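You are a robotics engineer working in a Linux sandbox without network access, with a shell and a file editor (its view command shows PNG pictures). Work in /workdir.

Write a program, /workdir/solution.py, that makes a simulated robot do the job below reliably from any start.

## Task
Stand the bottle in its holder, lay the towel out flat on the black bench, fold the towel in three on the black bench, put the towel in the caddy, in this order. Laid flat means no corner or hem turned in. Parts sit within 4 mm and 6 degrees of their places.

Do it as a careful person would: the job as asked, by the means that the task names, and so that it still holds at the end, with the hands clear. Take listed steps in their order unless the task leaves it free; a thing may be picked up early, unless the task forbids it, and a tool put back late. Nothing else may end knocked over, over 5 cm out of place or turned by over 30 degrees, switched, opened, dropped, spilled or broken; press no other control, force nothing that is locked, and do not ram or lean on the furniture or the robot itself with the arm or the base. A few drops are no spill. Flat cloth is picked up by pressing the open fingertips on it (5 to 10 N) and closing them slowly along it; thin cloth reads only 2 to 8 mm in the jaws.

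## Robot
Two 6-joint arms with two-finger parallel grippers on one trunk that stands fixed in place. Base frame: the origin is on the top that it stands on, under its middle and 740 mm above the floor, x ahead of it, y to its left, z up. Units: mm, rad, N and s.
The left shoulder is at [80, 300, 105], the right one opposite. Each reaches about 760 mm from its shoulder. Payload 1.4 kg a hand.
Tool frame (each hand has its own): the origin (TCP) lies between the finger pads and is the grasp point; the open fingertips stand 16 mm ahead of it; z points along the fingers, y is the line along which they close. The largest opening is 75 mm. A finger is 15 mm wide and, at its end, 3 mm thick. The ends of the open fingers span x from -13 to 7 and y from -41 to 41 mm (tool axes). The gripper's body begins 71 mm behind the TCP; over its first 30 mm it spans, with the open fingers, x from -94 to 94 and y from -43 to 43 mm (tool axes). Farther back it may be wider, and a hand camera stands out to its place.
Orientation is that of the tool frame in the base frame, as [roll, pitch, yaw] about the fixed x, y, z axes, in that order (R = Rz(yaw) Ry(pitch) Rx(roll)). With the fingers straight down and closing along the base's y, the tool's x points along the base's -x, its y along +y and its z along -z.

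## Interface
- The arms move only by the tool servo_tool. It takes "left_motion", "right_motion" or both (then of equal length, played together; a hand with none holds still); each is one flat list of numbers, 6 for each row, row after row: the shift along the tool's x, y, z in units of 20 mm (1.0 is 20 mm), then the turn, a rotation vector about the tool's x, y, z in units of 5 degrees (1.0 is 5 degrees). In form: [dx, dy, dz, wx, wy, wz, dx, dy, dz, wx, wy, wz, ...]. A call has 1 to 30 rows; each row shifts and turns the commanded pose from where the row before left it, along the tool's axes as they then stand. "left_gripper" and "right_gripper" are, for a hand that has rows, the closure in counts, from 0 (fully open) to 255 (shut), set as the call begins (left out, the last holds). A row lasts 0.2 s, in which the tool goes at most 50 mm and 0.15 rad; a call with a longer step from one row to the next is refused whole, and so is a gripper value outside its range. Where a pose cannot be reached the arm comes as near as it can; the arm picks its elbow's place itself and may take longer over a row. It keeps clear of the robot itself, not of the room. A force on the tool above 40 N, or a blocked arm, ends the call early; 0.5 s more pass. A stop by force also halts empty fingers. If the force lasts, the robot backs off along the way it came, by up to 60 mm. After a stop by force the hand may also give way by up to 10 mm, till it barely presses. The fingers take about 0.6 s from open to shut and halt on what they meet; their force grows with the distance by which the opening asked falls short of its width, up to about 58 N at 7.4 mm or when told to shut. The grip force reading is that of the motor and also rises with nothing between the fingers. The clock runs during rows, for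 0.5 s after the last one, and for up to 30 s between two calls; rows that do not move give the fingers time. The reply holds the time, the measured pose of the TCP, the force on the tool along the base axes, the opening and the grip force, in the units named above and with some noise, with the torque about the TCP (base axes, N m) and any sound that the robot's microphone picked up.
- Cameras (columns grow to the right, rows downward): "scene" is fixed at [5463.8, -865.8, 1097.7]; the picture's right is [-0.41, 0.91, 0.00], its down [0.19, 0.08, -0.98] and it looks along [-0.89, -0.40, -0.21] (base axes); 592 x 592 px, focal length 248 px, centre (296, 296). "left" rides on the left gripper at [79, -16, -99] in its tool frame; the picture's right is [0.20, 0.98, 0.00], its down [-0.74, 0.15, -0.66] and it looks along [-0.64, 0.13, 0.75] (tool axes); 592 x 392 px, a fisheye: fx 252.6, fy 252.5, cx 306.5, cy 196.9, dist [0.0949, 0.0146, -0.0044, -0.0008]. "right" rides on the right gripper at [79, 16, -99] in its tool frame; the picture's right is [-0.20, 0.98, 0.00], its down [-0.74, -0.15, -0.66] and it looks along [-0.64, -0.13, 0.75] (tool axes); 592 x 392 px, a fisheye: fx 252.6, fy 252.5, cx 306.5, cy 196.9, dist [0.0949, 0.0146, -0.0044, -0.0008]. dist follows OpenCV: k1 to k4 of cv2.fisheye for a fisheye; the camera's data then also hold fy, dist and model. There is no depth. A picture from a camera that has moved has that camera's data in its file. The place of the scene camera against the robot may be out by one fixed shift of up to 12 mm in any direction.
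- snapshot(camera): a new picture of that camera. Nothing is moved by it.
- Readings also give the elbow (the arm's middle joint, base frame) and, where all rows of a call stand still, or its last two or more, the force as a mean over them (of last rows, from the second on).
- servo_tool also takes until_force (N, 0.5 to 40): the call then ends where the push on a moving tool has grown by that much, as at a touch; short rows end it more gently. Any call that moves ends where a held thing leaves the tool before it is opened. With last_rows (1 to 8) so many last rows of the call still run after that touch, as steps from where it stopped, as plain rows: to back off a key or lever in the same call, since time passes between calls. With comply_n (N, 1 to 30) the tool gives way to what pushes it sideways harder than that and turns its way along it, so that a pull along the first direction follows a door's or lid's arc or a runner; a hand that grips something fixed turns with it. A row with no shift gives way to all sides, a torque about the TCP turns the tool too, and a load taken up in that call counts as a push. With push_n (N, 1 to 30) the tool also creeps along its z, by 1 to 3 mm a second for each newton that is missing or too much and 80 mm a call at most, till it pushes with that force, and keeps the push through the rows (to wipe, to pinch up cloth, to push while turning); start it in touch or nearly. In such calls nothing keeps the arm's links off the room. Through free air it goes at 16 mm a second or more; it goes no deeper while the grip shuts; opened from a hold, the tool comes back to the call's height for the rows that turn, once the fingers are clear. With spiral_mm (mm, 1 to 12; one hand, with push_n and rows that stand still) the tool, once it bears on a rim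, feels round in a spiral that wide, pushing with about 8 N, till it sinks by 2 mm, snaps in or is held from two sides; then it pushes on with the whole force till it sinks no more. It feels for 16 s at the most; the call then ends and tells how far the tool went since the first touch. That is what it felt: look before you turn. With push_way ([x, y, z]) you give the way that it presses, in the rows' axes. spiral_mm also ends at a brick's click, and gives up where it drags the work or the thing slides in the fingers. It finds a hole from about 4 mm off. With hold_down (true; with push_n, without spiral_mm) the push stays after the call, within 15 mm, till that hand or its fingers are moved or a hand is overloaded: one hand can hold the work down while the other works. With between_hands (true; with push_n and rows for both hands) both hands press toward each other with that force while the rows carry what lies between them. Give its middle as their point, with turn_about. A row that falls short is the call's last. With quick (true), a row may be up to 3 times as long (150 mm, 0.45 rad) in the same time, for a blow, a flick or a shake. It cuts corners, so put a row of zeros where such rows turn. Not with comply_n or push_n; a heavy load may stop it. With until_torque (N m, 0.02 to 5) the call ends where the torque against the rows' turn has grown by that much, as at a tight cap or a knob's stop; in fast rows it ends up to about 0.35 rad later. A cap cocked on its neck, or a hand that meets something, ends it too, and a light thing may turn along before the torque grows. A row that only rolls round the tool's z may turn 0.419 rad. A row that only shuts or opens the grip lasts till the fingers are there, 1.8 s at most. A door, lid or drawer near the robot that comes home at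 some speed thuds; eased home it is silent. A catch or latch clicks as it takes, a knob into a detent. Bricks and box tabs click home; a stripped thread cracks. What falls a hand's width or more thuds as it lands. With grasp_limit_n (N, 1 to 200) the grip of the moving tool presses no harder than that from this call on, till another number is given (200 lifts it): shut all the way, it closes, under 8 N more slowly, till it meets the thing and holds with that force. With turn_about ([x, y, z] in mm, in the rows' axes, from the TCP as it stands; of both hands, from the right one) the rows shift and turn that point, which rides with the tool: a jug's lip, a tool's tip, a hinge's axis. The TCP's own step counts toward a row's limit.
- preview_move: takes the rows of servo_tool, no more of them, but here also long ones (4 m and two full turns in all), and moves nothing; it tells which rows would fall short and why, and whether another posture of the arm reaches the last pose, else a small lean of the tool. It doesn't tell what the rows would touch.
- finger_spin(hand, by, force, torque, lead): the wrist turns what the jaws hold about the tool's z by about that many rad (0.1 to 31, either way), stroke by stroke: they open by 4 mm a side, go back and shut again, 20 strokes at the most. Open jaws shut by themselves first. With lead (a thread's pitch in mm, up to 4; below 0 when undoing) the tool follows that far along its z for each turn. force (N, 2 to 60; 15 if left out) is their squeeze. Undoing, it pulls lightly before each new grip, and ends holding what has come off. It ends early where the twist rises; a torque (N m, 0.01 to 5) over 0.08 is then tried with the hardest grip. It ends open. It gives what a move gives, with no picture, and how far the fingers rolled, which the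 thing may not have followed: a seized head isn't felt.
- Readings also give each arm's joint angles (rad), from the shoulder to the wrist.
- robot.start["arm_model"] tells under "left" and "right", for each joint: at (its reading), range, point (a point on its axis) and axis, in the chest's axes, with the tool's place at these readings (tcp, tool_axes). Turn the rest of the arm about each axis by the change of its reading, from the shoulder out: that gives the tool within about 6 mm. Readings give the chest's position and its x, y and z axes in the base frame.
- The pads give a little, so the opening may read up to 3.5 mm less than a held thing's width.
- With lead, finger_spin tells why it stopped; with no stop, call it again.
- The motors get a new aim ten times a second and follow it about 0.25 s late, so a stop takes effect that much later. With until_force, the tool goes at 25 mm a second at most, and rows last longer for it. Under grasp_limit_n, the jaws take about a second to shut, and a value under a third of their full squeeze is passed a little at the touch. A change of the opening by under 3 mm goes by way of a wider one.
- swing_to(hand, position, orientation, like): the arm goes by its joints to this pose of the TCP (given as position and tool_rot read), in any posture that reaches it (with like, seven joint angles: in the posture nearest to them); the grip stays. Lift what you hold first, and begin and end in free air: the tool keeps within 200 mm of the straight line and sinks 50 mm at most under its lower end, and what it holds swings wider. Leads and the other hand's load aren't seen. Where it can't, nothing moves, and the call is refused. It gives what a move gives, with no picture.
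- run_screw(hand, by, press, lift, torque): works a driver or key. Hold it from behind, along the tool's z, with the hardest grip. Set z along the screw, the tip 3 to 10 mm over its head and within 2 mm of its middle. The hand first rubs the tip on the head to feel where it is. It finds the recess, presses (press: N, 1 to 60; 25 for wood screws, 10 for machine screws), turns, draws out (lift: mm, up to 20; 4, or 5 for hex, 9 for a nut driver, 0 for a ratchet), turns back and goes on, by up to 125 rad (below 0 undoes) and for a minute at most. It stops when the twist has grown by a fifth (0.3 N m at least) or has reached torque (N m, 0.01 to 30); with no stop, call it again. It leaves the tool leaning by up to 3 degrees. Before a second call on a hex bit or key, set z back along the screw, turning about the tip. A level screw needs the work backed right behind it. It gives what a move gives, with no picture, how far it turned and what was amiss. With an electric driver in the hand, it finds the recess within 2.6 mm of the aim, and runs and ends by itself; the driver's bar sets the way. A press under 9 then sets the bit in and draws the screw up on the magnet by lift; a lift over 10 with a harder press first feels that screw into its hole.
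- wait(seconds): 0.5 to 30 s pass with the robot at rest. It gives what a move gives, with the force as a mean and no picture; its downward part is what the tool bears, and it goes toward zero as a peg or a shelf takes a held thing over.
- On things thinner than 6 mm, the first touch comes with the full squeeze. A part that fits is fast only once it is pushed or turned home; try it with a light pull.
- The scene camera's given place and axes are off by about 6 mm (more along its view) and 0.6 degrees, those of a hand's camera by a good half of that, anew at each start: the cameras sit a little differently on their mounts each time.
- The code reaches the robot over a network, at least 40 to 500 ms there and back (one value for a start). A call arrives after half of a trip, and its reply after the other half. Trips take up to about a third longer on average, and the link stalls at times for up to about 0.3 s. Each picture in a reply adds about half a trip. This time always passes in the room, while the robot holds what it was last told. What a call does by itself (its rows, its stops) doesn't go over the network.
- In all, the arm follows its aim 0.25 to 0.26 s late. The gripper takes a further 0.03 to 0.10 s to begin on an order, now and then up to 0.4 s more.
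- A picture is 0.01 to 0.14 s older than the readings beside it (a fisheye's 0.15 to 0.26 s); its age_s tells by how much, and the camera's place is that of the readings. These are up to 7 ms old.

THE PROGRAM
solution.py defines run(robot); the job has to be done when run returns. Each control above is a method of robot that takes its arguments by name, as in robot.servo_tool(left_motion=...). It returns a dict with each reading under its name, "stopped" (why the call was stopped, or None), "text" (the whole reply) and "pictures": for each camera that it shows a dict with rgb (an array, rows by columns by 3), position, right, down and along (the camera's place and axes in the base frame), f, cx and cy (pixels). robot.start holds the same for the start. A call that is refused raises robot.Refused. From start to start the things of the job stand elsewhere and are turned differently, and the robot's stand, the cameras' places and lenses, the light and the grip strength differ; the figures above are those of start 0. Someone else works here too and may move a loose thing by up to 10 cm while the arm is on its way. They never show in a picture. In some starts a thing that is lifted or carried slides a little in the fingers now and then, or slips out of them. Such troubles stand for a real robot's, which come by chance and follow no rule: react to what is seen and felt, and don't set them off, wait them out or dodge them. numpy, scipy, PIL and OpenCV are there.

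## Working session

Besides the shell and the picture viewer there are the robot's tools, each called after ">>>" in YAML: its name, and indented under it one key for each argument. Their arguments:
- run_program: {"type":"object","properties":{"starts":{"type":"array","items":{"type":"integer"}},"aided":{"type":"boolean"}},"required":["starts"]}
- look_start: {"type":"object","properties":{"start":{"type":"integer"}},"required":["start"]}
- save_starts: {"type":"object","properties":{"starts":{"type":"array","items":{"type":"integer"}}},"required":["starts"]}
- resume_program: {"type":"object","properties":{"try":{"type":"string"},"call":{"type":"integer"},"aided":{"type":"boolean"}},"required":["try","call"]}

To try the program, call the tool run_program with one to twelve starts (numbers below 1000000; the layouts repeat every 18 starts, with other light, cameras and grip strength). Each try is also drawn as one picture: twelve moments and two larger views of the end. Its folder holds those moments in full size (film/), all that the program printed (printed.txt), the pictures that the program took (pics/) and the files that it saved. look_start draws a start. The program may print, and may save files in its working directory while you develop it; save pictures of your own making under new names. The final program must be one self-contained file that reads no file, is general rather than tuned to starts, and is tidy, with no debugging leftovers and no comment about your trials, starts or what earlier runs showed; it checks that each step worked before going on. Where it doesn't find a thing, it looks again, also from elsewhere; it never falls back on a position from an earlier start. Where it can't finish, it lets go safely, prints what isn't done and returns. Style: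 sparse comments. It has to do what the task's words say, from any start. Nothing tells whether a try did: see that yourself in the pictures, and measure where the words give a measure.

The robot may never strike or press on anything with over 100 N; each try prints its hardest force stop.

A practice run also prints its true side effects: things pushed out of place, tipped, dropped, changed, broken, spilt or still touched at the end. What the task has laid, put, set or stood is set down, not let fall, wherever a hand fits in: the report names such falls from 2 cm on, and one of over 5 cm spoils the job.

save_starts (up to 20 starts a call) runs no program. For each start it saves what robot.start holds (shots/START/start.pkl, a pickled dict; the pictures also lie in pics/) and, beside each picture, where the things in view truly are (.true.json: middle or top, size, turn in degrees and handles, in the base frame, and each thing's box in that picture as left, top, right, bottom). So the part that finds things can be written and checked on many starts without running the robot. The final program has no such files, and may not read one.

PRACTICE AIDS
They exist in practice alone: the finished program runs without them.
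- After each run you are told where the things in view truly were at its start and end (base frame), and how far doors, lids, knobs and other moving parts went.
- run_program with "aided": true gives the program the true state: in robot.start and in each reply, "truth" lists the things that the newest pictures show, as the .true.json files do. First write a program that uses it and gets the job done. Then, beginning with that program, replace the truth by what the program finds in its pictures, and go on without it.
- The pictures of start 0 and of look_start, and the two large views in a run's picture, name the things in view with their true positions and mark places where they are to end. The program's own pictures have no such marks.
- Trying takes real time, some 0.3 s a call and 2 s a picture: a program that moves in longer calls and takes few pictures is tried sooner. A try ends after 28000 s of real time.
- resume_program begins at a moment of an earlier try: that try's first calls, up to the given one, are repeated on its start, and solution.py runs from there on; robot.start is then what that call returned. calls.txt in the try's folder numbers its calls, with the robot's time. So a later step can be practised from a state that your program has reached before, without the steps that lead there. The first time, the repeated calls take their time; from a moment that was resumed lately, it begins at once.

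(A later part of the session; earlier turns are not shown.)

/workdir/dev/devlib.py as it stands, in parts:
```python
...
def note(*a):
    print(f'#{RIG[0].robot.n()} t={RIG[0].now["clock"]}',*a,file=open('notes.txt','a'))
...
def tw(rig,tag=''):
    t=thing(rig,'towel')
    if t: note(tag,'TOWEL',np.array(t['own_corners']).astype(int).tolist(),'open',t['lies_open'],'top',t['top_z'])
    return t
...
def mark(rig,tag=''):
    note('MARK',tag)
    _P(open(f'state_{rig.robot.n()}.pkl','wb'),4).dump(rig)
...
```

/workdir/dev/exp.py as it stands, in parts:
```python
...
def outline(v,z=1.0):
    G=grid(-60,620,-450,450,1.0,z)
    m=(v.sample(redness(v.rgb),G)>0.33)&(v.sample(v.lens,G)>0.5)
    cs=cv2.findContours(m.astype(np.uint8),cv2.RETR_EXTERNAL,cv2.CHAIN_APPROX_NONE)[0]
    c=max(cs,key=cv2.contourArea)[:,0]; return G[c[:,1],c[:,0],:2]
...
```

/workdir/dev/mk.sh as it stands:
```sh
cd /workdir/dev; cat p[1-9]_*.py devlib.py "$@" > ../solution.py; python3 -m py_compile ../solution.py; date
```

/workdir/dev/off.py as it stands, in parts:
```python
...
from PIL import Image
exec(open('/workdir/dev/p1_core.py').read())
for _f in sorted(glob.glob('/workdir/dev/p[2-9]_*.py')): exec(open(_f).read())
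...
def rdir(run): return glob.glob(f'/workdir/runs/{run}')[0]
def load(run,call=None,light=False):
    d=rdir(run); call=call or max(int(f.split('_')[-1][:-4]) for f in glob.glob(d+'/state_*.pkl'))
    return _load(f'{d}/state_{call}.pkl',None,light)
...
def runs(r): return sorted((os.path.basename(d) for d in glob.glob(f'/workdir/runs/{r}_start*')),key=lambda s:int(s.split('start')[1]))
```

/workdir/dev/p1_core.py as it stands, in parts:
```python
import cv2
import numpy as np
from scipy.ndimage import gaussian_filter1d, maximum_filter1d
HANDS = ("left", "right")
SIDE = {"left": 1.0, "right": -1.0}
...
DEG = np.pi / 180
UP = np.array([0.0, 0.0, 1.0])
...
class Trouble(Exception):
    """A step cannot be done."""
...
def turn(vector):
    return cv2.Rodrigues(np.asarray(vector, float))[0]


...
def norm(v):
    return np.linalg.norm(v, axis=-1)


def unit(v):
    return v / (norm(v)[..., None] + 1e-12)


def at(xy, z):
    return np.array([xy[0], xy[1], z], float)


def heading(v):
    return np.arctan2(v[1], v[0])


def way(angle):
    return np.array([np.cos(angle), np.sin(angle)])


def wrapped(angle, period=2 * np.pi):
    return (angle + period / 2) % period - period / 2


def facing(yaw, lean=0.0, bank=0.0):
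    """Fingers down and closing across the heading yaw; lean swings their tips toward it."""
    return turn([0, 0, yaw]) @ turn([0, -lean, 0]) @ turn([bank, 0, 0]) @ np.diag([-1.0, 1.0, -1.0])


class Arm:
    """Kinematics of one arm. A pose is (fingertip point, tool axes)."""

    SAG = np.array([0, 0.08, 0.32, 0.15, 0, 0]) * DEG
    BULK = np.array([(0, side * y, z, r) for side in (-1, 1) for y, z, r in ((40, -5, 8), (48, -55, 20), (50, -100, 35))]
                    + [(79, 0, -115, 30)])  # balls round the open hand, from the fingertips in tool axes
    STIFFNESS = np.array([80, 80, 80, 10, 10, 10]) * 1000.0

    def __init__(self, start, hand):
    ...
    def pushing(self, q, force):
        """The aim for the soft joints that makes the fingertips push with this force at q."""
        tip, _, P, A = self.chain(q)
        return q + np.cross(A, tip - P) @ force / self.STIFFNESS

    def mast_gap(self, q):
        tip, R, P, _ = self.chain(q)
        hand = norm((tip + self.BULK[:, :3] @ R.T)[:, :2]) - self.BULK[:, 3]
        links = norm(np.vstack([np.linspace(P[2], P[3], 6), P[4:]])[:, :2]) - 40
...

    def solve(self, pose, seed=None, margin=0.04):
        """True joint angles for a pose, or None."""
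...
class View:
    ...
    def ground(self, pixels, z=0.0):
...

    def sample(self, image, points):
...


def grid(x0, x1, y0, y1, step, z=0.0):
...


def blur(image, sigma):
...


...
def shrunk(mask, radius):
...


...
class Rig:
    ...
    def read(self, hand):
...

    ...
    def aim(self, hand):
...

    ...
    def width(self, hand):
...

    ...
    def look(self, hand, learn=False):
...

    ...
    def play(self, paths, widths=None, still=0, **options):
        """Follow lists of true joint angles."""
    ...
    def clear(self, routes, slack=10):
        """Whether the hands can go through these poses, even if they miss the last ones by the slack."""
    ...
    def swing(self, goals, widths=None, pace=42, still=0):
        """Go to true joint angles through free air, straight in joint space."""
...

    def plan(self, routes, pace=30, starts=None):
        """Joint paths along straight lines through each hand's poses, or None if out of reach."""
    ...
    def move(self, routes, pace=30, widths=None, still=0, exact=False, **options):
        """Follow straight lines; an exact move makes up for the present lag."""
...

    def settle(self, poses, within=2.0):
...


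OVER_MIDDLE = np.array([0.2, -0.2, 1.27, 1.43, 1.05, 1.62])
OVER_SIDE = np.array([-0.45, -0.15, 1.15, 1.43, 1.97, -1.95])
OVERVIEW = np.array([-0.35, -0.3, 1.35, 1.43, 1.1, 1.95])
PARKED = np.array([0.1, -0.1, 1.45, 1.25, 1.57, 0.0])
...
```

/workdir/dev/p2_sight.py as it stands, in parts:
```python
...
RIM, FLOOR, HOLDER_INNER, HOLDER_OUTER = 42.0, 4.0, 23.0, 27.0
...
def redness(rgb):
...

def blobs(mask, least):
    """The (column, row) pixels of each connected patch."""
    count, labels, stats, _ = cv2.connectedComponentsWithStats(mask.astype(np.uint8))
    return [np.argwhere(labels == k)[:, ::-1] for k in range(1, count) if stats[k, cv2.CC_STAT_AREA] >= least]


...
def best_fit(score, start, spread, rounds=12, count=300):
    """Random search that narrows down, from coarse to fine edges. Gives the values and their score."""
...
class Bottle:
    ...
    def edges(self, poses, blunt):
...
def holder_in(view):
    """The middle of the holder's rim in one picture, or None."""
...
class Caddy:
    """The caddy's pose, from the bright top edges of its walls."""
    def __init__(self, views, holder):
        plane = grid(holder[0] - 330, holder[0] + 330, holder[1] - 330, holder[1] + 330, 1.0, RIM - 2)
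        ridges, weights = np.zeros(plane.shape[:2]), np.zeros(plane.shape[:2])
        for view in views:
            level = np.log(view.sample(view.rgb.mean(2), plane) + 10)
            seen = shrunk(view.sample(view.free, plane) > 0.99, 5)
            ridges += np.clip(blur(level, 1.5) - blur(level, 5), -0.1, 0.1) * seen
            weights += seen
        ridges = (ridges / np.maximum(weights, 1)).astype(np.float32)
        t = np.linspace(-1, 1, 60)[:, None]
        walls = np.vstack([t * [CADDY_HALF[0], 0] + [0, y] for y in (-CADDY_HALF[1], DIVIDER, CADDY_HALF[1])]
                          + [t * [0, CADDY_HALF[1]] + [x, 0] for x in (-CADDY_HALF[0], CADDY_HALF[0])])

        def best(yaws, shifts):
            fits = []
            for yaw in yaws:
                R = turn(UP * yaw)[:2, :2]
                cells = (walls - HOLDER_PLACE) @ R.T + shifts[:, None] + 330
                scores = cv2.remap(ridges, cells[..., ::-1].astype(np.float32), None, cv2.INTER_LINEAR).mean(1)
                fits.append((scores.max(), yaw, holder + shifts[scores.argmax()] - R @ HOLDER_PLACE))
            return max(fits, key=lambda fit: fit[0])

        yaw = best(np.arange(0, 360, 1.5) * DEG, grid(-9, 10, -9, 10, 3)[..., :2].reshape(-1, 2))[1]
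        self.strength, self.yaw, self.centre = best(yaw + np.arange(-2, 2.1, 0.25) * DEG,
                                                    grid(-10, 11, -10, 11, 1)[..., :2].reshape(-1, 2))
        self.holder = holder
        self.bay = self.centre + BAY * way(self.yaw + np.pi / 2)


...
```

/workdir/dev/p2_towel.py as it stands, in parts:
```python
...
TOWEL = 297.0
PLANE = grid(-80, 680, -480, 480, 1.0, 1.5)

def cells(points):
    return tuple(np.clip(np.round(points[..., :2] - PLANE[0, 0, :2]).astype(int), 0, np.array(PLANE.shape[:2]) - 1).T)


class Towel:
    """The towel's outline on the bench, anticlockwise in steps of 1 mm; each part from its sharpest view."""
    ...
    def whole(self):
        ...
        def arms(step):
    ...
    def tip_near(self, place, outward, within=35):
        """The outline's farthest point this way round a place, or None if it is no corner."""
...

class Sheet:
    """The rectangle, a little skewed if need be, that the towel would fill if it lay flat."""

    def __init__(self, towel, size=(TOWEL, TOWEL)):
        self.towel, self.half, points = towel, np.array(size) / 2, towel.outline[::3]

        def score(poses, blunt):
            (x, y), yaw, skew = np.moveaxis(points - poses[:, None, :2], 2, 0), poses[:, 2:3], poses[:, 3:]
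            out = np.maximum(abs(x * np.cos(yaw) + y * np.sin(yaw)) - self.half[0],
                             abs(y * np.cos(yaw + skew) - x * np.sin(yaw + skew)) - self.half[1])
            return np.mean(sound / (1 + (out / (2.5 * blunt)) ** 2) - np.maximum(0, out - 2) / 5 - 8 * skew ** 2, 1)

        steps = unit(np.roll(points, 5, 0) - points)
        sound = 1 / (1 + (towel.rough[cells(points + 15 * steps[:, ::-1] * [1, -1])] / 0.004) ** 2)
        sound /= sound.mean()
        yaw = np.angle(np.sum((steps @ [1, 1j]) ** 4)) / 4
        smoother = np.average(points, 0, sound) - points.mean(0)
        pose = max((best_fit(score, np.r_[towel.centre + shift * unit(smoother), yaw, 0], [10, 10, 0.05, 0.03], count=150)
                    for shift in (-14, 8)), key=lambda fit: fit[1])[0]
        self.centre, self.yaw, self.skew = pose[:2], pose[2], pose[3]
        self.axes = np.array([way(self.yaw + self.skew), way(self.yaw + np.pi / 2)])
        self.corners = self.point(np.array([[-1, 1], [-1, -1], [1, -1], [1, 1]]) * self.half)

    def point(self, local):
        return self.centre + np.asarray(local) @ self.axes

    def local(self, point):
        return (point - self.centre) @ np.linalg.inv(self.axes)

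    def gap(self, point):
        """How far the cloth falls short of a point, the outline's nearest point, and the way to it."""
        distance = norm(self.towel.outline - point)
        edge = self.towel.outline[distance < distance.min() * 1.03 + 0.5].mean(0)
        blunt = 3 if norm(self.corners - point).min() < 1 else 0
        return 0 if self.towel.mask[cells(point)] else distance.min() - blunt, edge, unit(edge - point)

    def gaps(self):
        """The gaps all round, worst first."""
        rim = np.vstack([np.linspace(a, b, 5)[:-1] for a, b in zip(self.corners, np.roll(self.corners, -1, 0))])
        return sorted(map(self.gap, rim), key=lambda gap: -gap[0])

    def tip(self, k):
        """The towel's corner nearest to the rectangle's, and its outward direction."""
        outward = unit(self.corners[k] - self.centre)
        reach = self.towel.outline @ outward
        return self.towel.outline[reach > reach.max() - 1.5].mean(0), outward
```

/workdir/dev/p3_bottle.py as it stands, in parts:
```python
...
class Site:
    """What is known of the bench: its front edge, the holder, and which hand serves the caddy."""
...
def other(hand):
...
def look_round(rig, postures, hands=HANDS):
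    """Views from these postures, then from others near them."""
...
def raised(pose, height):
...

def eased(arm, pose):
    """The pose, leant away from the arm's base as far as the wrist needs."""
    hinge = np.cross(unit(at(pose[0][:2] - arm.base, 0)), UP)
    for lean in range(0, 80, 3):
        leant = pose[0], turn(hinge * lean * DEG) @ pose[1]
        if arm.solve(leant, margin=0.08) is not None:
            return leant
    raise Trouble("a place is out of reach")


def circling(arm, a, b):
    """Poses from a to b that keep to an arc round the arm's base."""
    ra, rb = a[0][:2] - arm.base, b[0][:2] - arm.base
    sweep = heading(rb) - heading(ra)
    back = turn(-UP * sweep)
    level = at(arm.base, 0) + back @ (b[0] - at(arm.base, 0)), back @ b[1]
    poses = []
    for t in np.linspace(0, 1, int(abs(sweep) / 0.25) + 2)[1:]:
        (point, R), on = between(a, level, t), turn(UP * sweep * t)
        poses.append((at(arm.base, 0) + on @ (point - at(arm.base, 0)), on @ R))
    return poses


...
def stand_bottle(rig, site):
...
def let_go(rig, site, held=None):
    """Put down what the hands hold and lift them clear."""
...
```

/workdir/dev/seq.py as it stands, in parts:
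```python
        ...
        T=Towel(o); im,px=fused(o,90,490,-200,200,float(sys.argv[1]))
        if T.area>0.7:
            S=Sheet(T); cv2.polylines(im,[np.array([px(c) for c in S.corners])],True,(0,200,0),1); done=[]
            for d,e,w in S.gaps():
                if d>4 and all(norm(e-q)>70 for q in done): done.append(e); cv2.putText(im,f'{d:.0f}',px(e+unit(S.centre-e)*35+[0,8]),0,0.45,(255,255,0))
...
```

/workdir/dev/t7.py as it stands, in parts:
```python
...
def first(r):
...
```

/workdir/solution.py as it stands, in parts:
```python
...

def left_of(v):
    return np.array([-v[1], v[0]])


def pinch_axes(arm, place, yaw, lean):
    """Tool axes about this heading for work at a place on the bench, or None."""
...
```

View /workdir/pics/m.png

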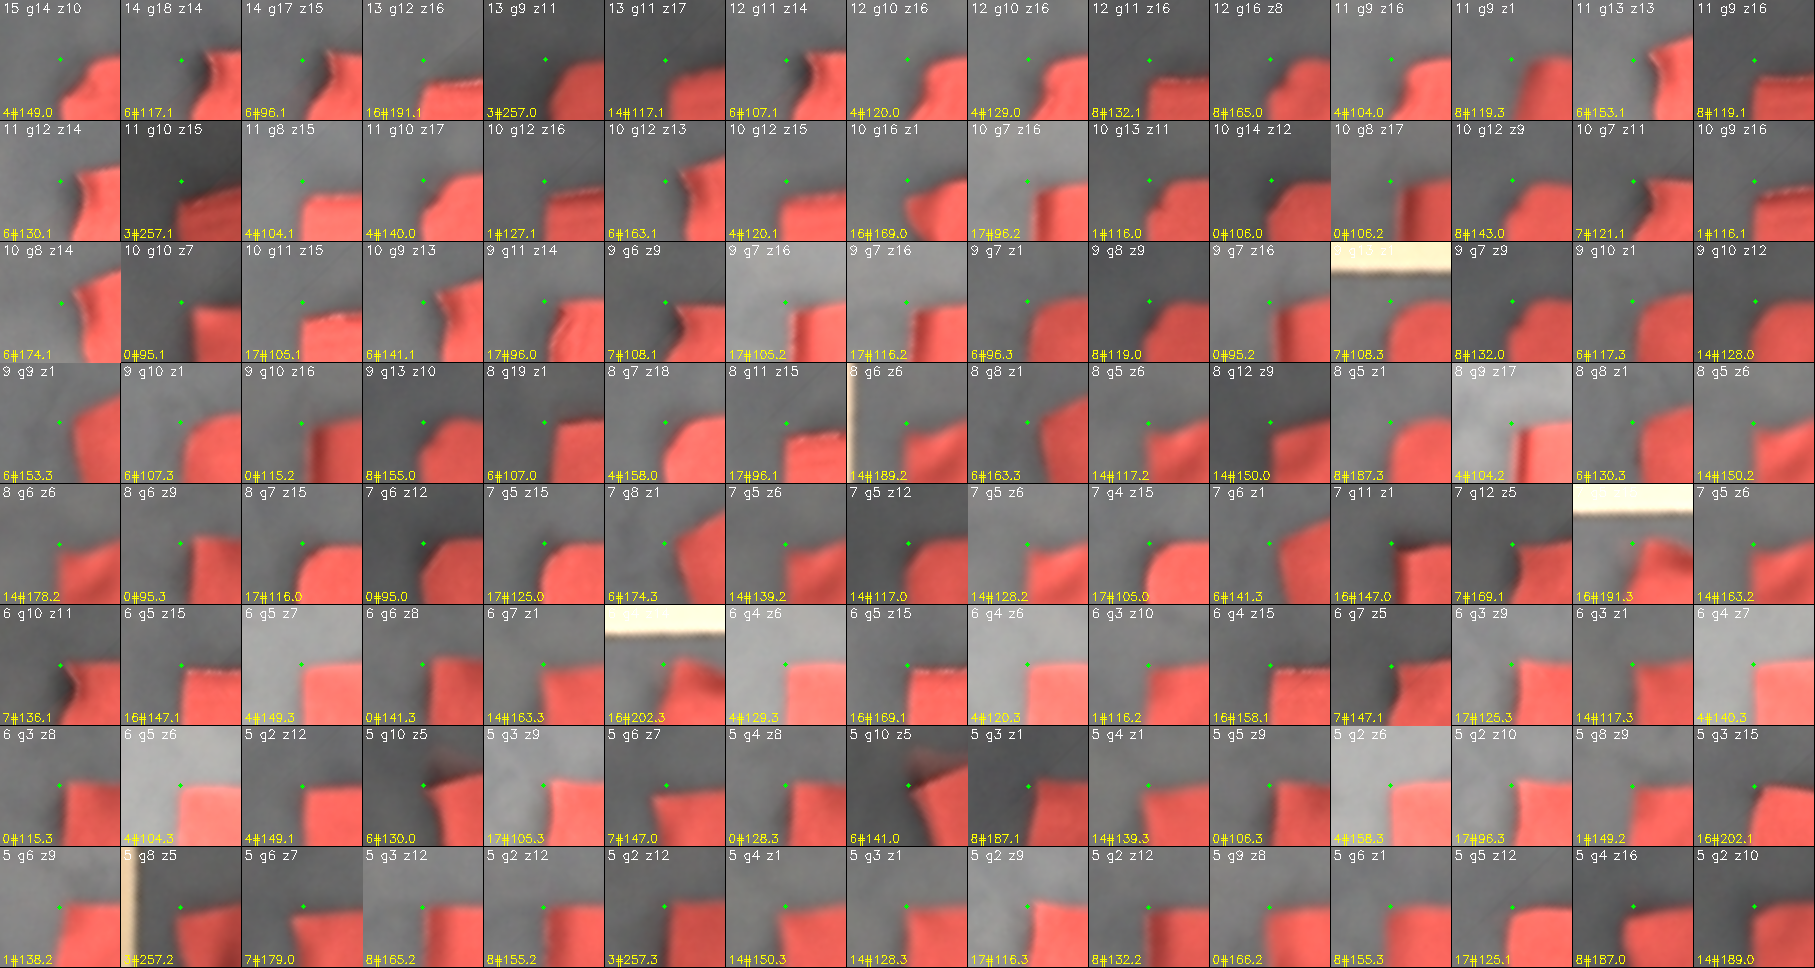

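```bash
cd /workdir/dev; cp p4_cloth.py old_p4.txt; python3 - <<'E'
s=open('p2_towel.py').read()
a=s.index('class Sheet:')
s=s[:a]+'''class Sheet:
    """The rectangle of this depth, a little skewed if need be, that fits the towel's smooth edges."""

    def __init__(self, towel, depth=TOWEL):
        self.towel, self.half, points = towel, np.array([depth, TOWEL]) / 2, towel.outline[::3]

        def outside(poses):
            (x, y), yaw, skew = np.moveaxis(points - poses[:, None, :2], 2, 0), poses[:, 2:3], poses[:, 3:]
            return np.maximum(abs(x * np.cos(yaw) + y * np.sin(yaw)) - self.half[0],
                              abs(y * np.cos(yaw + skew) - x * np.sin(yaw + skew)) - self.half[1])

        def score(poses, blunt):
            out = outside(poses)
            return np.mean(sound / (1 + (out / (2.5 * blunt)) ** 2) - np.maximum(0, out - 2) / 5 - 8 * poses[:, 3:] ** 2, 1)

        steps = unit(np.roll(points, 5, 0) - points)
        sound = 1 / (1 + (towel.rough[cells(points + 15 * steps[:, ::-1] * [1, -1])] / 0.004) ** 2)
        sound /= sound.mean()
        yaw = np.angle(np.sum((steps @ [1, 1j]) ** 4)) / 4
        smoother = unit(np.average(points, 0, sound) - points.mean(0))
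        pose = max((best_fit(score, np.r_[towel.centre + shift * smoother, yaw, 0], [10, 10, 0.05, 0.03], count=150)
                    for shift in (-14, 8)), key=lambda fit: fit[1])[0]
        self.centre, self.yaw = pose[:2], pose[2]
        self.misfit = np.percentile(abs(outside(pose[None])), 95)
        self.axes = np.array([way(self.yaw + pose[3]), way(self.yaw + np.pi / 2)])
        self.corners = self.point(np.array([[-1, 1], [-1, -1], [1, -1], [1, 1]]) * self.half)  # from the near left

    def point(self, local):
        return self.centre + np.asarray(local) @ self.axes

    def local(self, point):
        return (point - self.centre) @ np.linalg.inv(self.axes)

    def side(self, k):
        """Points along the near, right, far or left side, with both of its corners."""
        return np.linspace(self.corners[k], self.corners[(k + 1) % 4], 5)

    def meeting(self, k):
        """Where the towel's two edges next to a corner would meet."""
        offsets, normals, shifts = self.towel.outline - self.corners[k], [], []
        for side in (self.corners[k - 1] - self.corners[k], self.corners[(k + 1) % 4] - self.corners[k]):
            along, normal = offsets @ unit(side), left_of(unit(side))
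            stretch = offsets[(along > 35) & (along < min(90, norm(side) - 20)) & (abs(offsets @ normal) < 25)]
            normals.append(normal)
            shifts.append(np.median(stretch @ normal) if len(stretch) else 0)
        return self.corners[k] + np.linalg.solve(normals, shifts)

    def gap(self, point):
        distance = norm(self.towel.outline - point)
        edge = self.towel.outline[distance < distance.min() * 1.03 + 0.5].mean(0)
        return Gap(0 if self.towel.mask[cells(point)] else distance.min(), edge, unit(edge - point))

    def worst(self, k):
        return max(self.gap(point).depth for point in self.side(k))

    def faults(self):
        """Where a hem or a corner stands up or is turned in, worst first."""
        found = []
        for k in range(4):
            corner, *hem = map(self.gap, self.side(k)[:-1])
            corner = corner if corner.depth > 19 else self.gap(self.meeting(k))
            found += [gap for gap in hem if gap.depth > 9] + [corner] * bool(corner.depth > 7.3)
        return sorted(found, key=lambda gap: -gap.depth)

    def tip(self, k):
        """The towel's corner nearest to the rectangle's, and its outward direction."""
        outward = np.sign(self.local(self.corners[k])) @ self.axes / np.sqrt(2)
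        reach = self.towel.outline @ outward
        return self.towel.outline[reach > reach.max() - 1.5].mean(0), outward
'''
s=s.replace('''

def cells(''','''Gap = namedtuple("Gap", "depth edge inward")  # how far the cloth falls short of a point, where it ends, the way there


def cells(''',1)
open('p2_towel.py','w').write(s)
s=open('p1_core.py').read()
s=s.replace("import cv2\n","from collections import namedtuple\n\nimport cv2\n",1)
s=s.replace('''def wrapped(''','''def left_of(v):
    return np.array([-v[1], v[0]])


def wrapped(''',1)
s=s.replace('''class Arm:''','''def tipped(R, toward, angle):
    """Tool axes with the fingertips swung toward a direction on the bench."""
    return turn(np.cross(at(unit(toward), 0), UP) * angle) @ R


class Arm:''',1)
open('p1_core.py','w').write(s)
s=open('p3_bottle.py').read()
a=s.index('def eased('); b=s.index('def circling(')
s=s[:a]+'''def eased(arm, pose, toward=None):
    """The pose, leant as far as the wrist needs: toward a direction, or else away from the arm's base."""
    for lean in range(0, 80, 3):
        leant = pose[0], tipped(pose[1], pose[0][:2] - arm.base if toward is None else toward, lean * DEG)
        if arm.solve(leant, margin=0.08) is not None:
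            return leant
    if toward is None:
        raise Trouble("a place is out of reach")
    return eased(arm, (pose[0], tipped(pose[1], toward, 20 * DEG)))


'''+s[b:]
open('p3_bottle.py','w').write(s)
E
cat > p4_cloth.py <<'E'


# ---------------------------------------------------------------- handling cloth

def hover(rig, spots, height, width):
    """Bring the fingertips over these (place, tool axes)."""
    rig.swing({hand: rig.arms[hand].solve(eased(rig.arms[hand], (at(p, height), R))) for hand, (p, R) in spots.items()},
              dict.fromkeys(spots, width), still=1)


def approachable(rig, spots, height, slack):
    """Whether the hands can come down on these (place, tool axes) from a height."""
    try:
        return rig.clear({hand: [eased(rig.arms[hand], (at(p, height), R)), (at(p, 5), R)]
                          for hand, (p, R) in spots.items()}, slack)
    except Trouble:
        return False


def press(rig, spots, newtons, strokes=None, height=0):
    """Set the fingertips down at these (place, tool axes), then draw them through the strokes' shifts."""
    rig.move({hand: [(at(p, height + 18), R)] for hand, (p, R) in spots.items()}, 20, still=1)
    aims = {hand: p + np.clip(p - rig.pose(hand)[0][:2], -8, 8) for hand, (p, R) in spots.items()}
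    down = rig.plan({hand: [(at(aims[hand], height - 1), R)] for hand, (_, R) in spots.items()}, 10)
    along = down and rig.plan({hand: [(at(aims[hand] + shift, height - 1), R) for shift in (strokes[hand] if strokes else [0])]
                               for hand, (_, R) in spots.items()}, 7, {hand: down[hand][-1] for hand in spots})
    if not along:
        raise Trouble("a place on the towel is out of reach")
    rig.play({hand: down[hand] + [rig.arms[hand].pushing(q, -UP * newtons[hand]) for q in down[hand][-1:] * 2 + along[hand]]
              for hand in spots}, still=1)


def lift_off(rig, hands, height=45, width=None):
    """Take the push off without sliding, and rise."""
    poses = {hand: rig.pose(hand) for hand in hands}
    rig.move({hand: [raised(pose, 4), eased(rig.arms[hand], (at(pose[0], height), pose[1]))]
              for hand, pose in poses.items()}, 20, width and dict.fromkeys(hands, width))


def holding(rig, hand):
    return 0.25 < rig.width(hand) < 20


def check_hold(rig):
    if not all(holding(rig, hand) for hand in rig.laden):
        raise Trouble("the towel is not in the fingers")


def pinch(rig, spots, height=0):
    press(rig, spots, dict.fromkeys(spots, 7), height=height)
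    rig.grip(dict.fromkeys(spots, 0), 8, grasp_limit_n=200)
    rig.laden = set(spots)
    note("pinched", [rig.width(hand) for hand in spots])
    check_hold(rig)


def release(rig, width):
    rig.grip(dict.fromkeys(rig.laden, width))
    rig.laden = set()


def lower_towel(rig, site):
    """Bring the pinched towel back over the free bench and down onto it."""
    poses = {hand: rig.pose(hand) for hand in rig.laden}
    for hand, (point, R) in poses.items():
        if point[1] * SIDE[hand] > 300 and point[2] > 35:
            arm = rig.arms[hand]
            place = arm.base + unit(point[:2] - arm.base) * max(300, norm(point[:2] - arm.base))
            up = eased(arm, (at(place, HANG_HEIGHT), R))
            back = eased(arm, (at(site.home, HANG_HEIGHT), turn(UP * (heading(site.home - arm.base) - heading(place - arm.base))) @ R))
            rig.move({hand: [up] + circling(arm, up, back)})
            poses[hand] = back
    if max(point[2] for point, _ in poses.values()) > 35:
        places = {hand: np.clip(point[:2], [190, -190], [min(site.front - 170, 330), 190]) for hand, (point, _) in poses.items()}
        rig.move({hand: [eased(rig.arms[hand], (at(places[hand], 25), R))] for hand, (_, R) in poses.items()}, 24)
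    rig.laden = set()


def see_towel(rig, site):
    """The towel from above, with more views for as long as a part of it is hidden."""
    rig.swing(dict.fromkeys(HANDS, OVERVIEW), dict.fromkeys(HANDS, 0), still=2)
    site.views = [rig.look(hand) for hand in HANDS]
    rig.laden = {view.hand for view in site.views if holding(rig, view.hand) and view.red_between_fingers()}
    if rig.laden:
        raise Trouble("the towel clings to the fingers")
    towel, more = Towel(site.views), look_round(rig, [OVER_MIDDLE])
    while not towel.whole() and len(site.views) < 8:
        site.views.append(next(more))
        towel = Towel(site.views)
    tw(rig, 'look'); mark(rig, 'look')
    if towel.area < 0.08:
        raise Trouble("the towel is not to be seen on the bench")
    return towel


def work_axes(arm, place, yaw, lean):
    """Tool axes about this heading for work at a place on the bench, or None."""
    for swerve in (0, 15, -15, 35, -35):
        for leant in (lean, min(33, lean + 10), max(3, lean - 7)):
            R = facing(yaw + swerve * DEG, leant * DEG)
            joints = [arm.solve((at(place, z), R), margin=0.06) for z in (0, 25)]
            if all(q is not None for q in joints) and norm(place - arm.base) > 160 + leant and arm.mast_gap(joints[0]) > 8:
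                return R
    return None


class Corner:
    """A corner of the towel, and how a hand pinches the hem beside it."""

    def __init__(self, tip, outward, toward):
        self.tip, self.outward, self.axes = tip, outward, None
        side = np.sign(left_of(-outward) @ toward)
        self.along, self.inward = (way(heading(-outward) + k * side * 45 * DEG) for k in (1, -1))
        self.yaw = heading(toward) + np.clip(wrapped(heading(self.along) - heading(toward)), -0.3, 0.3)

    def place(self):
        return self.tip + 14 * self.along + 8 * self.inward


def spots_of(corners):
    return {hand: (corner.place(), corner.axes) for hand, corner in corners.items()}


def hem_grips(rig, ends):
    """For the two (tip, outward) ends of a hem, each hand's Corner; None if the hands cannot take them."""
    ends = sorted(ends, key=lambda end: -end[0][1])
    span = ends[1][0] - ends[0][0]
    if abs(span[1]) < 0.45 * norm(span):
        return None
    corners = {hand: Corner(*end, span * SIDE[hand]) for hand, end in zip(HANDS, ends)}
    least = np.interp(norm(span) - 28, [100, 150, 210, 265], [29, 22, 14, 7])
    for more in ((0, 0), (6, 6), (-6, 12), (12, -6), (12, 12), (20, 20)):
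        for (hand, corner), extra in zip(corners.items(), more):
            corner.axes = work_axes(rig.arms[hand], corner.place(), corner.yaw, min(33, least + extra))
        if all(corner.axes is not None for corner in corners.values()) and approachable(rig, spots_of(corners), 70, 8):
            return corners
    return None


def take_hem(rig, corners, within=35):
    """Pinch a hem at both ends, after a close look at each."""
    hover(rig, spots_of(corners), 70, 40)
    for hand, corner in corners.items():
        tip = Towel([rig.look(hand)]).tip_near(corner.tip, corner.outward, within)
        note("corner", hand, corner.tip, tip)
        if tip is None:
            raise Trouble("the towel's corner is not where it was")
        corner.tip = tip
    pinch(rig, spots_of(corners))


def within_reach(rig, hand, place):
    for centre, room in ((rig.arms[hand].base, 175), (0, 125)):
        place = centre + unit(place - centre) * max(room, norm(place - centre))
    return place


def hands_for(place):
    return HANDS if place[1] > 0 else HANDS[::-1]


def stroke(rig, tracks, newtons):
    """Draw shut fingers over the towel, each hand along its places. Tells whether the arms had room for it."""
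    starts, ends, shifts = {}, {}, {}
    for hand, places in tracks.items():
        arm, places = rig.arms[hand], np.array([within_reach(rig, hand, place) for place in places])
        apart = np.array(tracks.get(other(hand), 3 * places - 2 * arm.base)) - places
        radial = heading(places.mean(0) - arm.base)
        yaw = radial + np.clip(wrapped(heading(apart.mean(0)) - radial), -1, 1)
        lean = np.clip(norm(places - arm.base).min() - 170, 3, np.interp(norm(apart).min(), [130, 270], [28, 10]))
        R = eased(arm, (at(max(places, key=lambda p: norm(p - arm.base)), 18), facing(yaw, lean * DEG)))[1]
        starts[hand], ends[hand] = ((p - R[:2, 0] * min(5, lean / 2), R) for p in places[[0, -1]])
        shifts[hand] = places[1:] - places[0]
    if not (approachable(rig, starts, 50, 6) and approachable(rig, ends, 20, 3)):
        return False
    hover(rig, starts, 50, 0)
    press(rig, starts, newtons, shifts)
    note("stroked", {hand: (np.array(tracks[hand]).round().astype(int).tolist(), rig.pose(hand)[0]) for hand in tracks})
    lift_off(rig, tracks)
    return True
E
cat > p5_flat.py <<'E'


# ---------------------------------------------------------------- laying the towel flat

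def pair(x, half, z, lean, tilt=0.0):
    """Both hands' poses on a hem that runs across the bench; tilt swings the fingertips ahead."""
    return {hand: (np.array([x, SIDE[hand] * half, z]),
                   tipped(facing(-SIDE[hand] * 90 * DEG, lean * DEG), way(0), tilt * DEG)) for hand in HANDS}


def move_pair(rig, poses, pace=30, still=0):
    rig.move({hand: [eased(rig.arms[hand], pose[hand]) for pose in poses] for hand in HANDS}, pace, still=still)


def pull_taut(rig, x):
    """Raise the pinched hem and part the hands until it holds them back. Gives half their distance."""
    reached = min(norm(rig.pose("left")[0] - rig.pose("right")[0]) / 2, 130)
    move_pair(rig, [{hand: raised(rig.pose(hand), 25) for hand in HANDS},
                    pair(x, reached, 70, np.interp(reached, [60, 110], [32, 18]))], 20)
    for half in [half for half in (103, 118, 133, 148) if half > reached + 5]:
        move_pair(rig, [pair(x, half, 70, 18)], 10, still=2)
        reached = (rig.pose("left")[0][1] - rig.pose("right")[0][1]) / 2
        if reached < half - 8:
            break
    check_hold(rig)
    return reached


def flipped_stance(rig, x, half, least):
    """The (lean, tilt) that best keeps a hem from curling back when the towel is laid other side up."""
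    for tilt in (32, 24, 16):
        for lean in (max(least, 8 + tilt / 3), max(least, 28)):
            if rig.clear({hand: [pair(x - back, half, 10, lean, tilt)[hand] for back in (0, 20)] for hand in HANDS}, 3):
                return lean, tilt
    return least, 0


def spread(rig, site, corners):
    """Hang the towel taut from one hem and lay it down, trailing toward the robot."""
    take_hem(rig, corners)
    left, right = corners["left"], corners["right"]
    flipped = left_of(right.tip - left.tip) @ (left.inward + right.inward) < 0
    x, near = np.clip((left.tip[0] + right.tip[0]) / 2, 240, 380), np.clip(site.front - 285, 152, 175)
    half, run = pull_taut(rig, x) + 4, min(375, site.front + 20 - near)
    lean, tilt = np.interp(half, [80, 100, 135], [26, 18, 7]), 0
    if flipped:
        lean, tilt = flipped_stance(rig, near, half - 7, lean)
    move_pair(rig, [pair((x + near + run) / 2, half, 190, lean + 5), pair(near + run, half, 315, lean)], still=2)
    path = [(run, 0, np.interp(run, [265, 380], [240, 295])), (265, 0, 240), (140, 0, 130), (30, 4, 25), (0, 7, 8)]
    move_pair(rig, [pair(near + ahead, half - slack, z, lean, tilt) for ahead, slack, z in path], 24, still=1)
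    note("laid", "flipped" if flipped else "straight", round(half), round(lean), tilt); tw(rig, 'laid')
    release(rig, 16 if tilt else 36)
    if tilt:
        move_pair(rig, [pair(near - 20, half - 7, 10, lean, tilt)], 10)
    lift_off(rig, HANDS, 100, 36)


def wipe_out(rig, sheet, gap):
    """Wipe a turned-over hem outward, along the weave, while the other hand holds the towel."""
    parts = sheet.axes @ gap.inward
    k = int(abs(parts[1]) > 2 * abs(parts[0]))
    into = sheet.axes[k] * np.sign(parts[k])
    line = np.clip(sheet.local(gap.edge), 11 - sheet.half, sheet.half - 11)
    line[k] = -np.sign(parts[k]) * sheet.half[k]
    rim = sheet.point(line)
    start = rim + into * max((gap.edge + gap.inward * (gap.depth - 6) - rim) @ into, 28)
    aside = -sheet.axes[1 - k] * np.sign(line[1 - k])
    for offset in (0, 40, 80):
        for distance in (230, 270):
            held = rim + into * distance + aside * offset
            for hand in hands_for(1.5 * start - held):
                if stroke(rig, {hand: [start, rim - into * 25], other(hand): [held, held]}, {hand: 1.5, other(hand): 7}):
                    return
    raise Trouble("an edge of the towel is out of reach")


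def flatten(rig, gap):
    """Open the fingers on the towel: the inner one holds it while the outer one sweeps a raised edge down."""
    place, opening = gap.edge + gap.inward * (gap.depth + 6), 2 * gap.depth + 12
    for hand in hands_for(place):
        arm = rig.arms[hand]
        radial = heading(place - arm.base)
        R = work_axes(arm, place, radial + wrapped(heading(gap.inward) + np.pi / 2 - radial, np.pi), 4)
        if R is None:
            continue
        spots = {hand: (place, tipped(R, -gap.inward, 4 * DEG))}
        if approachable(rig, spots, 50, 10):
            hover(rig, spots, 50, 0)
            press(rig, spots, {hand: 4})
            point, R = arm.pose(rig.aim(hand))
            rig.move({hand: [(point - at(gap.inward, 0) * opening * 0.6, R)]}, 20, {hand: opening}, still=1)
            return lift_off(rig, [hand])
    raise Trouble("an edge of the towel is out of reach")


def nudge(rig, gap):
    """Draw a corner inward, so that a tip beneath it springs out."""
    for hand in hands_for(gap.edge):
        if stroke(rig, {hand: [gap.edge + 26 * gap.inward, gap.edge + 62 * gap.inward]}, {hand: 2}):
            return
    raise Trouble("a corner of the towel is out of reach")


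def drag(rig, towel, centre):
    """Draw the towel by its leading side toward this place."""
    points = PLANE[shrunk(towel.mask, 18)][::50, :2]
    for ahead in (60, 0, -60) if len(points) else ():
        start = points[np.argmin(norm(points - towel.centre - unit(centre - towel.centre) * ahead))]
        for hand in hands_for(start):
            if stroke(rig, {hand: [start, start + centre - towel.centre]}, {hand: 2}):
                return
    raise Trouble("the towel is out of reach")


def slide(rig, towel, centre, angle):
    """Slide the towel's middle to this place with both hands, turning it by the angle."""
    shift, steps = centre - towel.centre, np.linspace(0, 1, 2 + int(abs(angle) / 0.3))
    room = PLANE[shrunk(towel.mask, 28)][::20, :2] - towel.centre
    for ahead in (50 * unit(shift)[0] * (abs(angle) < 0.5), 0, 50) if len(room) else ():
        tracks = {}
        for hand in HANDS:
            grip = room[np.argmin(norm(room - [ahead, 0] - SIDE[hand] * 110 * way(np.pi / 2 - angle / 2)))]
            tracks[hand] = np.array([towel.centre + shift * t + turn(UP * angle * t)[:2, :2] @ grip for t in steps])
            tracks[hand][-1] += 6 * unit(tracks[hand][-1] - tracks[hand][-2])
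        if stroke(rig, tracks, dict.fromkeys(HANDS, 2)):
            return
    drag(rig, towel, centre)


def misplaced(rig, site, sheet, slack=0):
    room = min(norm(corner - rig.arms[hand].base) for hand, corner in zip(HANDS, sheet.corners))
    beyond = sheet.towel.outline[:, 0].max() - min(site.front + 1, 500)
    return max(162 - room, beyond, abs(sheet.yaw) / DEG - 9, abs(sheet.centre[1]) - 40) > slack


def open_out(rig, site, towel):
    """Lay a crumpled towel out from its best hem, or bring it where the hands have room."""
    hems = towel.hems()[:8]
    for quality, *ends in hems:
        if quality < 0.5 * hems[0][0] and norm(towel.centre - site.home) > 40:
            break
        corners = hem_grips(rig, [(towel.outline[i], outward) for _, i, outward in ends])
        if corners:
            return spread(rig, site, corners)
    note("drag", towel.centre)
    drag(rig, towel, site.home)


def lay_anew(rig, site, sheet):
    """Lay a mostly open towel again from a sound hem, turning that to the far side if need be. Tells whether it did."""
    near, right, far, left = map(sheet.worst, range(4))
    note("sides", np.array([near, right, far, left]))
    if min(near, far) > 45 and min(left, right) < 0.6 * min(near, far):
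        angle = (np.pi / 2 if right < left else -np.pi / 2) - sheet.yaw
        slide(rig, sheet.towel, np.minimum(site.home, [site.front - 175, 0]), angle)
        return False
    corners = hem_grips(rig, [sheet.tip(k) for k in ((0, 1) if far > max(45, near) else (2, 3))])
    if corners:
        spread(rig, site, corners)
    else:
        slide(rig, sheet.towel, site.home, -sheet.yaw)
    return bool(corners)


class Smoothing:
    """What has been tried on the towel's faults since it was last laid, and what is left to try."""

    def __init__(self):
        self.treated, self.slides, self.given_up = [], 0, False

    def failures(self, sheet, gap):
        return sum(norm(gap.edge - sheet.centre - place) < 50 and gap.depth > 0.7 * before for place, before in self.treated)

    def remedy(self, sheet, gap, rolled):
        """The next thing to do about a fault, or None. The hem that was held curls up, the trailing one under."""
        near = sheet.local(gap.edge)[0] < -50
        if gap.depth < 20:
            remedies = ["flatten", "flatten", "nudge", "wipe"] if near else ["flatten", "nudge", "nudge", "wipe"]
        else:
            remedies = ["wipe", "wipe"] if near and (rolled or gap.depth < 38) else []
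        return (remedies[self.failures(sheet, gap):] + [None])[0]

    def choose(self, sheet):
        """The (remedy, fault) to try next; (None, None) if the towel is flat, and no remedy if it has to be laid anew."""
        faults = sheet.faults()
        rolled = [gap for gap in faults if gap.depth > 20 and gap.inward @ sheet.axes[0] > 0.9]
        options = [(self.remedy(sheet, gap, rolled), gap) for gap in rolled + faults]
        options = [(remedy, gap) for remedy, gap in options if remedy or gap.depth > 11]
        return min(options, key=lambda option: option[0] != "wipe" and option[0] is not None, default=(None, None))


def lay_flat(rig, site):
    smoothing = Smoothing()
    for _ in range(ROUNDS):
        try:
            towel = see_towel(rig, site)
            if towel.area < 0.6:
                smoothing = Smoothing()
                note("ACT open")
                open_out(rig, site, towel)
                continue
            sheet = Sheet(towel)
            remedy, gap = smoothing.choose(sheet)
            if gap and not remedy:
                note("ACT again", round(gap.depth))
                if lay_anew(rig, site, sheet):
                    smoothing = Smoothing()
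            elif smoothing.slides < 3 and misplaced(rig, site, sheet, 15 if gap else 0):
                smoothing.slides += 1
                note("ACT slide", sheet.centre, round(sheet.yaw / DEG))
                slide(rig, towel, site.home + towel.centre - sheet.centre, -sheet.yaw)
            elif gap:
                note("ACT", remedy, round(gap.depth), gap.edge)
                smoothing.treated.append((gap.edge - sheet.centre, gap.depth))
                if remedy == "wipe":
                    wipe_out(rig, sheet, gap)
                else:
                    (flatten if remedy == "flatten" else nudge)(rig, gap)
            else:
                note("ACT flat")
                return towel
        except Trouble as trouble:
            print("laying the towel out:", trouble)
            let_go(rig, site)
    raise Trouble("the towel does not lie flat")
E
cat > p6_fold.py <<'E'


# ---------------------------------------------------------------- folding and stowing

HANG_HEIGHT = 345.0
DEPTHS = [(280, 305), (186, 218), (88, 120)]  # of the towel when flat, folded once and folded twice


def folded(towel, times):
    """The towel as a Sheet if it lies neatly, folded so many times; else None."""
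    least, most = DEPTHS[times]
    depth = towel.area * TOWEL
    sheet = Sheet(towel, depth) if least < depth < most else None
    note("folded", times, round(depth), sheet and round(sheet.misfit, 1))
    return sheet if sheet and sheet.misfit < 12 else None


def fold_over(rig, site, sheet, away):
    """Carry the near hem away from the robot by two thirds, or the far hem back onto the fold."""
    ends, opposite = ((0, 1), (3, 2))[::1 if away else -1]
    short, tilt, height = (150, 20, 14) if away else (30, 40, 18)
    corners = hem_grips(rig, [sheet.tip(k) for k in ends])
    if not corners:
        return slide(rig, sheet.towel, site.home + sheet.axes[0] * (TOWEL / 2 - sheet.half[0]), -sheet.yaw)
    take_hem(rig, corners, 20)
    toward, routes = sheet.axes[0] * (1 if away else -1), {}
    for (hand, corner), k in zip(corners.items(), opposite):
        start, goal = rig.pose(hand)[0][:2], sheet.meeting(k) + 14 * corner.along - toward * short
        routes[hand] = [eased(rig.arms[hand], (at(start + (goal - start) * (1 - np.cos(t * np.pi)) / 2,
                                                  65 * abs(np.sin(t * np.pi)) ** 0.8 + height * t),
                                               tipped(corner.axes, -toward, tilt * DEG * max(0, 2 * t - 1))))
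                        for t in np.linspace(0, 1, 9)[1:]]
    rig.move(routes, 20, still=1)
    rig.settle({hand: route[-1] for hand, route in routes.items()}, 4)
    note("over", [rig.pose(hand)[0] - route[-1][0] for hand, route in routes.items()]); tw(rig, 'over')
    release(rig, 16)
    rig.move({hand: [(route[-1][0] + at(toward * 22, 4), route[-1][1])] for hand, route in routes.items()}, 10)
    lift_off(rig, HANDS, 100, 36)


def fold(rig, site, towel, times):
    """Bring the towel to so many folds, from one fewer."""
    for _ in range(4):
        sheet = folded(towel, times - 1)
        if not sheet:
            break
        try:
            note("ACT fold", times)
            fold_over(rig, site, sheet, times == 1)
        except Trouble as trouble:
            print("folding:", trouble)
            let_go(rig, site)
        towel = see_towel(rig, site)
        if folded(towel, times):
            return towel
    raise Trouble("the towel is not neatly folded")


def find_caddy(rig, site):
    views = []
    for view in look_round(rig, [OVER_SIDE], [site.main]):
        holder = holder_in(view)
        if holder is not None:
            views.append(view)
            site.holder, caddy = holder[:2], Caddy(views, holder[:2])
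            note("caddy", caddy.bay, round(caddy.yaw / DEG, 1), round(caddy.strength, 3))
            if caddy.strength > 0.04:
                return caddy
    raise Trouble("the caddy is not to be seen")


def hanging(rig, hand, place, z, body, tilt=0):
    """The hand's pose on the end of a strip that runs from it toward body."""
    R = facing(heading(body) + SIDE[hand] * np.pi / 2)
    return eased(rig.arms[hand], (at(place, z), tipped(R, body, tilt * DEG)), body)


def take_strip(rig, hand, strip):
    """Pinch the folded towel at one end, through all layers, and lift it till it hangs."""
    body = -SIDE[hand] * strip.axes[1]
    place = strip.centre - body * (TOWEL / 2 - 12)
    R = hanging(rig, hand, place, 0, body)[1]
    hover(rig, {hand: (place, R)}, 80, 50)
    close = Towel([rig.look(hand)])
    if not close.found:
        raise Trouble("the towel is not where it was")
    along, across = ((close.outline - place) @ axis for axis in (body, left_of(body)))
    end, sides = along[(abs(across) < 25) & (along < 60)], across[(along > 5) & (along < 45)]
    note("end", len(end) and np.median(end), len(sides) and (sides.min(), sides.max()))
    if not (len(end) and len(sides)) or abs(np.median(end) + 12) > 12 or abs(sides.min() + sides.max()) > 24:
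        raise Trouble("the towel is not where it was")
    place = place + body * (np.median(end) + 12) + left_of(body) * (sides.min() + sides.max()) / 2
    pinch(rig, {hand: (place, R)}, 3)
    route = [hanging(rig, hand, place + body * ahead, z, body, tilt)
             for ahead, z, tilt in ((0, 30, 0), (35, 120, 20), (85, 240, 42), (115, HANG_HEIGHT, 52))]
    rig.move({hand: route}, 24, still=2)
    check_hold(rig)
    return route[-1]


def lay_in(rig, site, caddy, pose):
    """Carry the hanging strip over the caddy's large bay and lay it in, far end first."""
    hand, body = site.main, way(wrapped(caddy.yaw, np.pi))
    over = hanging(rig, hand, caddy.bay + body * 108, HANG_HEIGHT, body, 52)
    rig.move({hand: circling(rig.arms[hand], pose, over)}, 24, still=5)
    check_hold(rig)
    tw(rig, 'hang'); mark(rig, 'hang')
    holder = holder_in(rig.look(hand))
    note("holder", holder, caddy.holder)
    if holder is not None and norm(holder[:2] - caddy.holder) > 15:
        raise Trouble("the caddy is not where it was")
    path = ((108, 310, 52), (102, 275, 48), (68, 240, 42), (12, 185, 32), (-44, 120, 20), (-94, 60, 10), (-122, 18, 0))
    route = [hanging(rig, hand, caddy.bay + body * ahead, z, body, tilt) for ahead, z, tilt in path]
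    rig.move({hand: route[:1]}, 15, still=1, exact=True)
    note("aim", route[0][0], rig.pose(hand)[0]); tw(rig, 'aim')
    rig.move({hand: route[1:]}, 18, still=1)
    note("end", route[-1][0], rig.pose(hand)[0]); tw(rig, 'in')
    release(rig, 22)
    lift_off(rig, [hand], 130)


def in_caddy(rig, site):
    """Whether the folded towel lies on the floor of the caddy's large bay."""
    caddy = find_caddy(rig, site)
    view = caddy.views[-1]
    body = way(caddy.yaw)
    red = np.vstack(blobs((redness(blur(view.rgb, 0.7)) > 0.36) & view.free, 200) + [np.zeros((0, 2))])
    points = (view.ground(red, FLOOR + 8)[:, :2] - caddy.bay) @ np.array([body, left_of(body)]).T
    points = points[(abs(points) < [260, 150]).all(1)]
    if len(points) < 500:
        return False
    low, high = np.percentile(points, [0.2, 99.8], 0)
    note("bay", low, high); tw(rig, 'look'); mark(rig, 'bay')
    return bool((np.maximum(-low, high) < [176, 82]).all() and (high - low > [255, 70]).all() and high[1] - low[1] < 135)


def stow(rig, site, towel):
    """Put the folded towel into the caddy."""
    for _ in range(4):
        strip = folded(towel, 2)
        if not strip:
            raise Trouble("the towel has come unfolded")
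        try:
            note("ACT stow")
            caddy = find_caddy(rig, site)
            lay_in(rig, site, caddy, take_strip(rig, site.main, strip))
        except Trouble as trouble:
            print("stowing:", trouble)
            let_go(rig, site)
        if in_caddy(rig, site):
            return
        towel = see_towel(rig, site)
    raise Trouble("the towel is not in the caddy")
E
python3 - <<'E'
s=open('/workdir/dev/p2_sight.py').read()
s=s.replace("        self.holder = holder\n","        self.views, self.holder = views, holder\n")
s=s.replace('''def blobs(''','''def red_in_fingers(view):
    tip, R = view.arm.pose(view.q)
    round_tip = tip + grid(-12, 13, -12, 13, 3.0, 6.0) @ R.T
    return np.mean(redness(view.sample(view.rgb, round_tip)) > 0.36) > 0.3


def blobs(''',1)
open('/workdir/dev/p2_sight.py','w').write(s)
s=open('/workdir/dev/p4_cloth.py').read()
s=s.replace("view.red_between_fingers()","red_in_fingers(view)")
open('/workdir/dev/p4_cloth.py','w').write(s)
s=open('/workdir/dev/seq.py').read()
s=s.replace("""        if T.area>0.7:
""","""        if 0.28<T.area<0.75 and acts.get(c,'').split()[:1] in (['fold'],['stow'],[]):
            S=Sheet(T,T.area*TOWEL); cv2.polylines(im,[np.array([px(c) for c in S.corners])],True,(0,200,0),1); cv2.putText(im,f'{T.area*TOWEL:.0f} m{S.misfit:.0f}',px(S.centre+[0,30]),0,0.45,(255,255,0))
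        elif T.area>0.6:
""").replace("for d,e,w in S.gaps():","for d,e,w in S.faults():")
open('/workdir/dev/seq.py','w').write(s)
E
cat > t8.py <<'E'
ROUNDS=12
def go(rig):
    if rig.stage is None:
        rig.site=Site(rig); mark(rig,'surveyed')
        stand_bottle(rig,rig.site); mark(rig,'bottle')
    site=rig.site
    towel=lay_flat(rig,site)
    towel=fold(rig,site,fold(rig,site,towel,1),2)
    stow(rig,site,towel)
    note("ACT DONE")
    rig.swing(dict.fromkeys(HANDS,PARKED))
E
sh mk.sh t8.py; cat > q.py <<'E'
from off import *
import re
for run in runs('044'):
    txt=open(rdir(run)+'/notes.txt').read(); out=[]
    for m in re.finditer(r'#(\d+) t=\S+ MARK look',txt):
        try: rig=load(run,int(m[1]),light=True)
        except FileNotFoundError: continue
        T=Towel(rig.site.views)
        if T.area<0.6: out.append('open'); continue
        S=Sheet(T); r,g=Smoothing().choose(S); out.append(f'{m[1]}:{r}{round(g.depth) if g else ""}'+(str([round(S.worst(k)) for k in range(4)]) if g and not r else '')+('!' if any(map(red_in_fingers,rig.site.views)) else ''))
    print(run,*out)
E
python3 q.py
```

```text
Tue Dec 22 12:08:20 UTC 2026
044_start0 open 73:None54[54, 14, 16, 54] 95:flatten10 106:flatten10 115:flatten9 128:None 141:None 157:None 166:None
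044_start1 open 94:None59[59, 8, 8, 59] 116:flatten10 127:flatten10 138:None 149:None 162:None
044_start3 open 96:wipe25 open open open 235:None135[135, 58, 9, 135] 257:flatten13
044_start4 open 71:wipe32 82:None49[49, 12, 14, 49] 104:flatten11 120:flatten12 129:flatten12 140:flatten11 149:flatten15 158:flatten8
044_start6 open 96:wipe20 107:wipe22 117:wipe21 130:flatten11 141:flatten10 153:flatten11 163:flatten10 174:flatten10
044_start7 open 97:wipe26 108:flatten9 121:flatten10 136:None 147:None 169:None 179:None
044_start8 open 97:None50[50, 11, 13, 50] 119:flatten11 132:flatten12 143:flatten10 155:flatten10 165:flatten19 187:flatten8
044_start10 open 71:wipe21 93:None105[79, 14, 105, 105] 115:None100[100, 17, 73, 100] 138:None94[83, 17, 93, 94] 160:None92[92, 19, 85, 92] 182:None93[79, 16, 93, 93] 204:wipe35 226:None90[63, 17, 90, 90]
044_start11
044_start14 open 95:None57[57, 16, 11, 57] 117:flatten13 128:flatten9 139:flatten7 150:flatten8 163:None 178:flatten8 189:flatten8
044_start16 open 98:None78[78, 8, 23, 78] 114:None73[73, 11, 22, 73] 125:None75[75, 8, 22, 75] 147:None 158:None 169:flatten19 191:flatten13 202:None
044_start17 open 74:None46[46, 12, 10, 46] 96:flatten10 105:flatten10 116:flatten9 125:flatten7
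```

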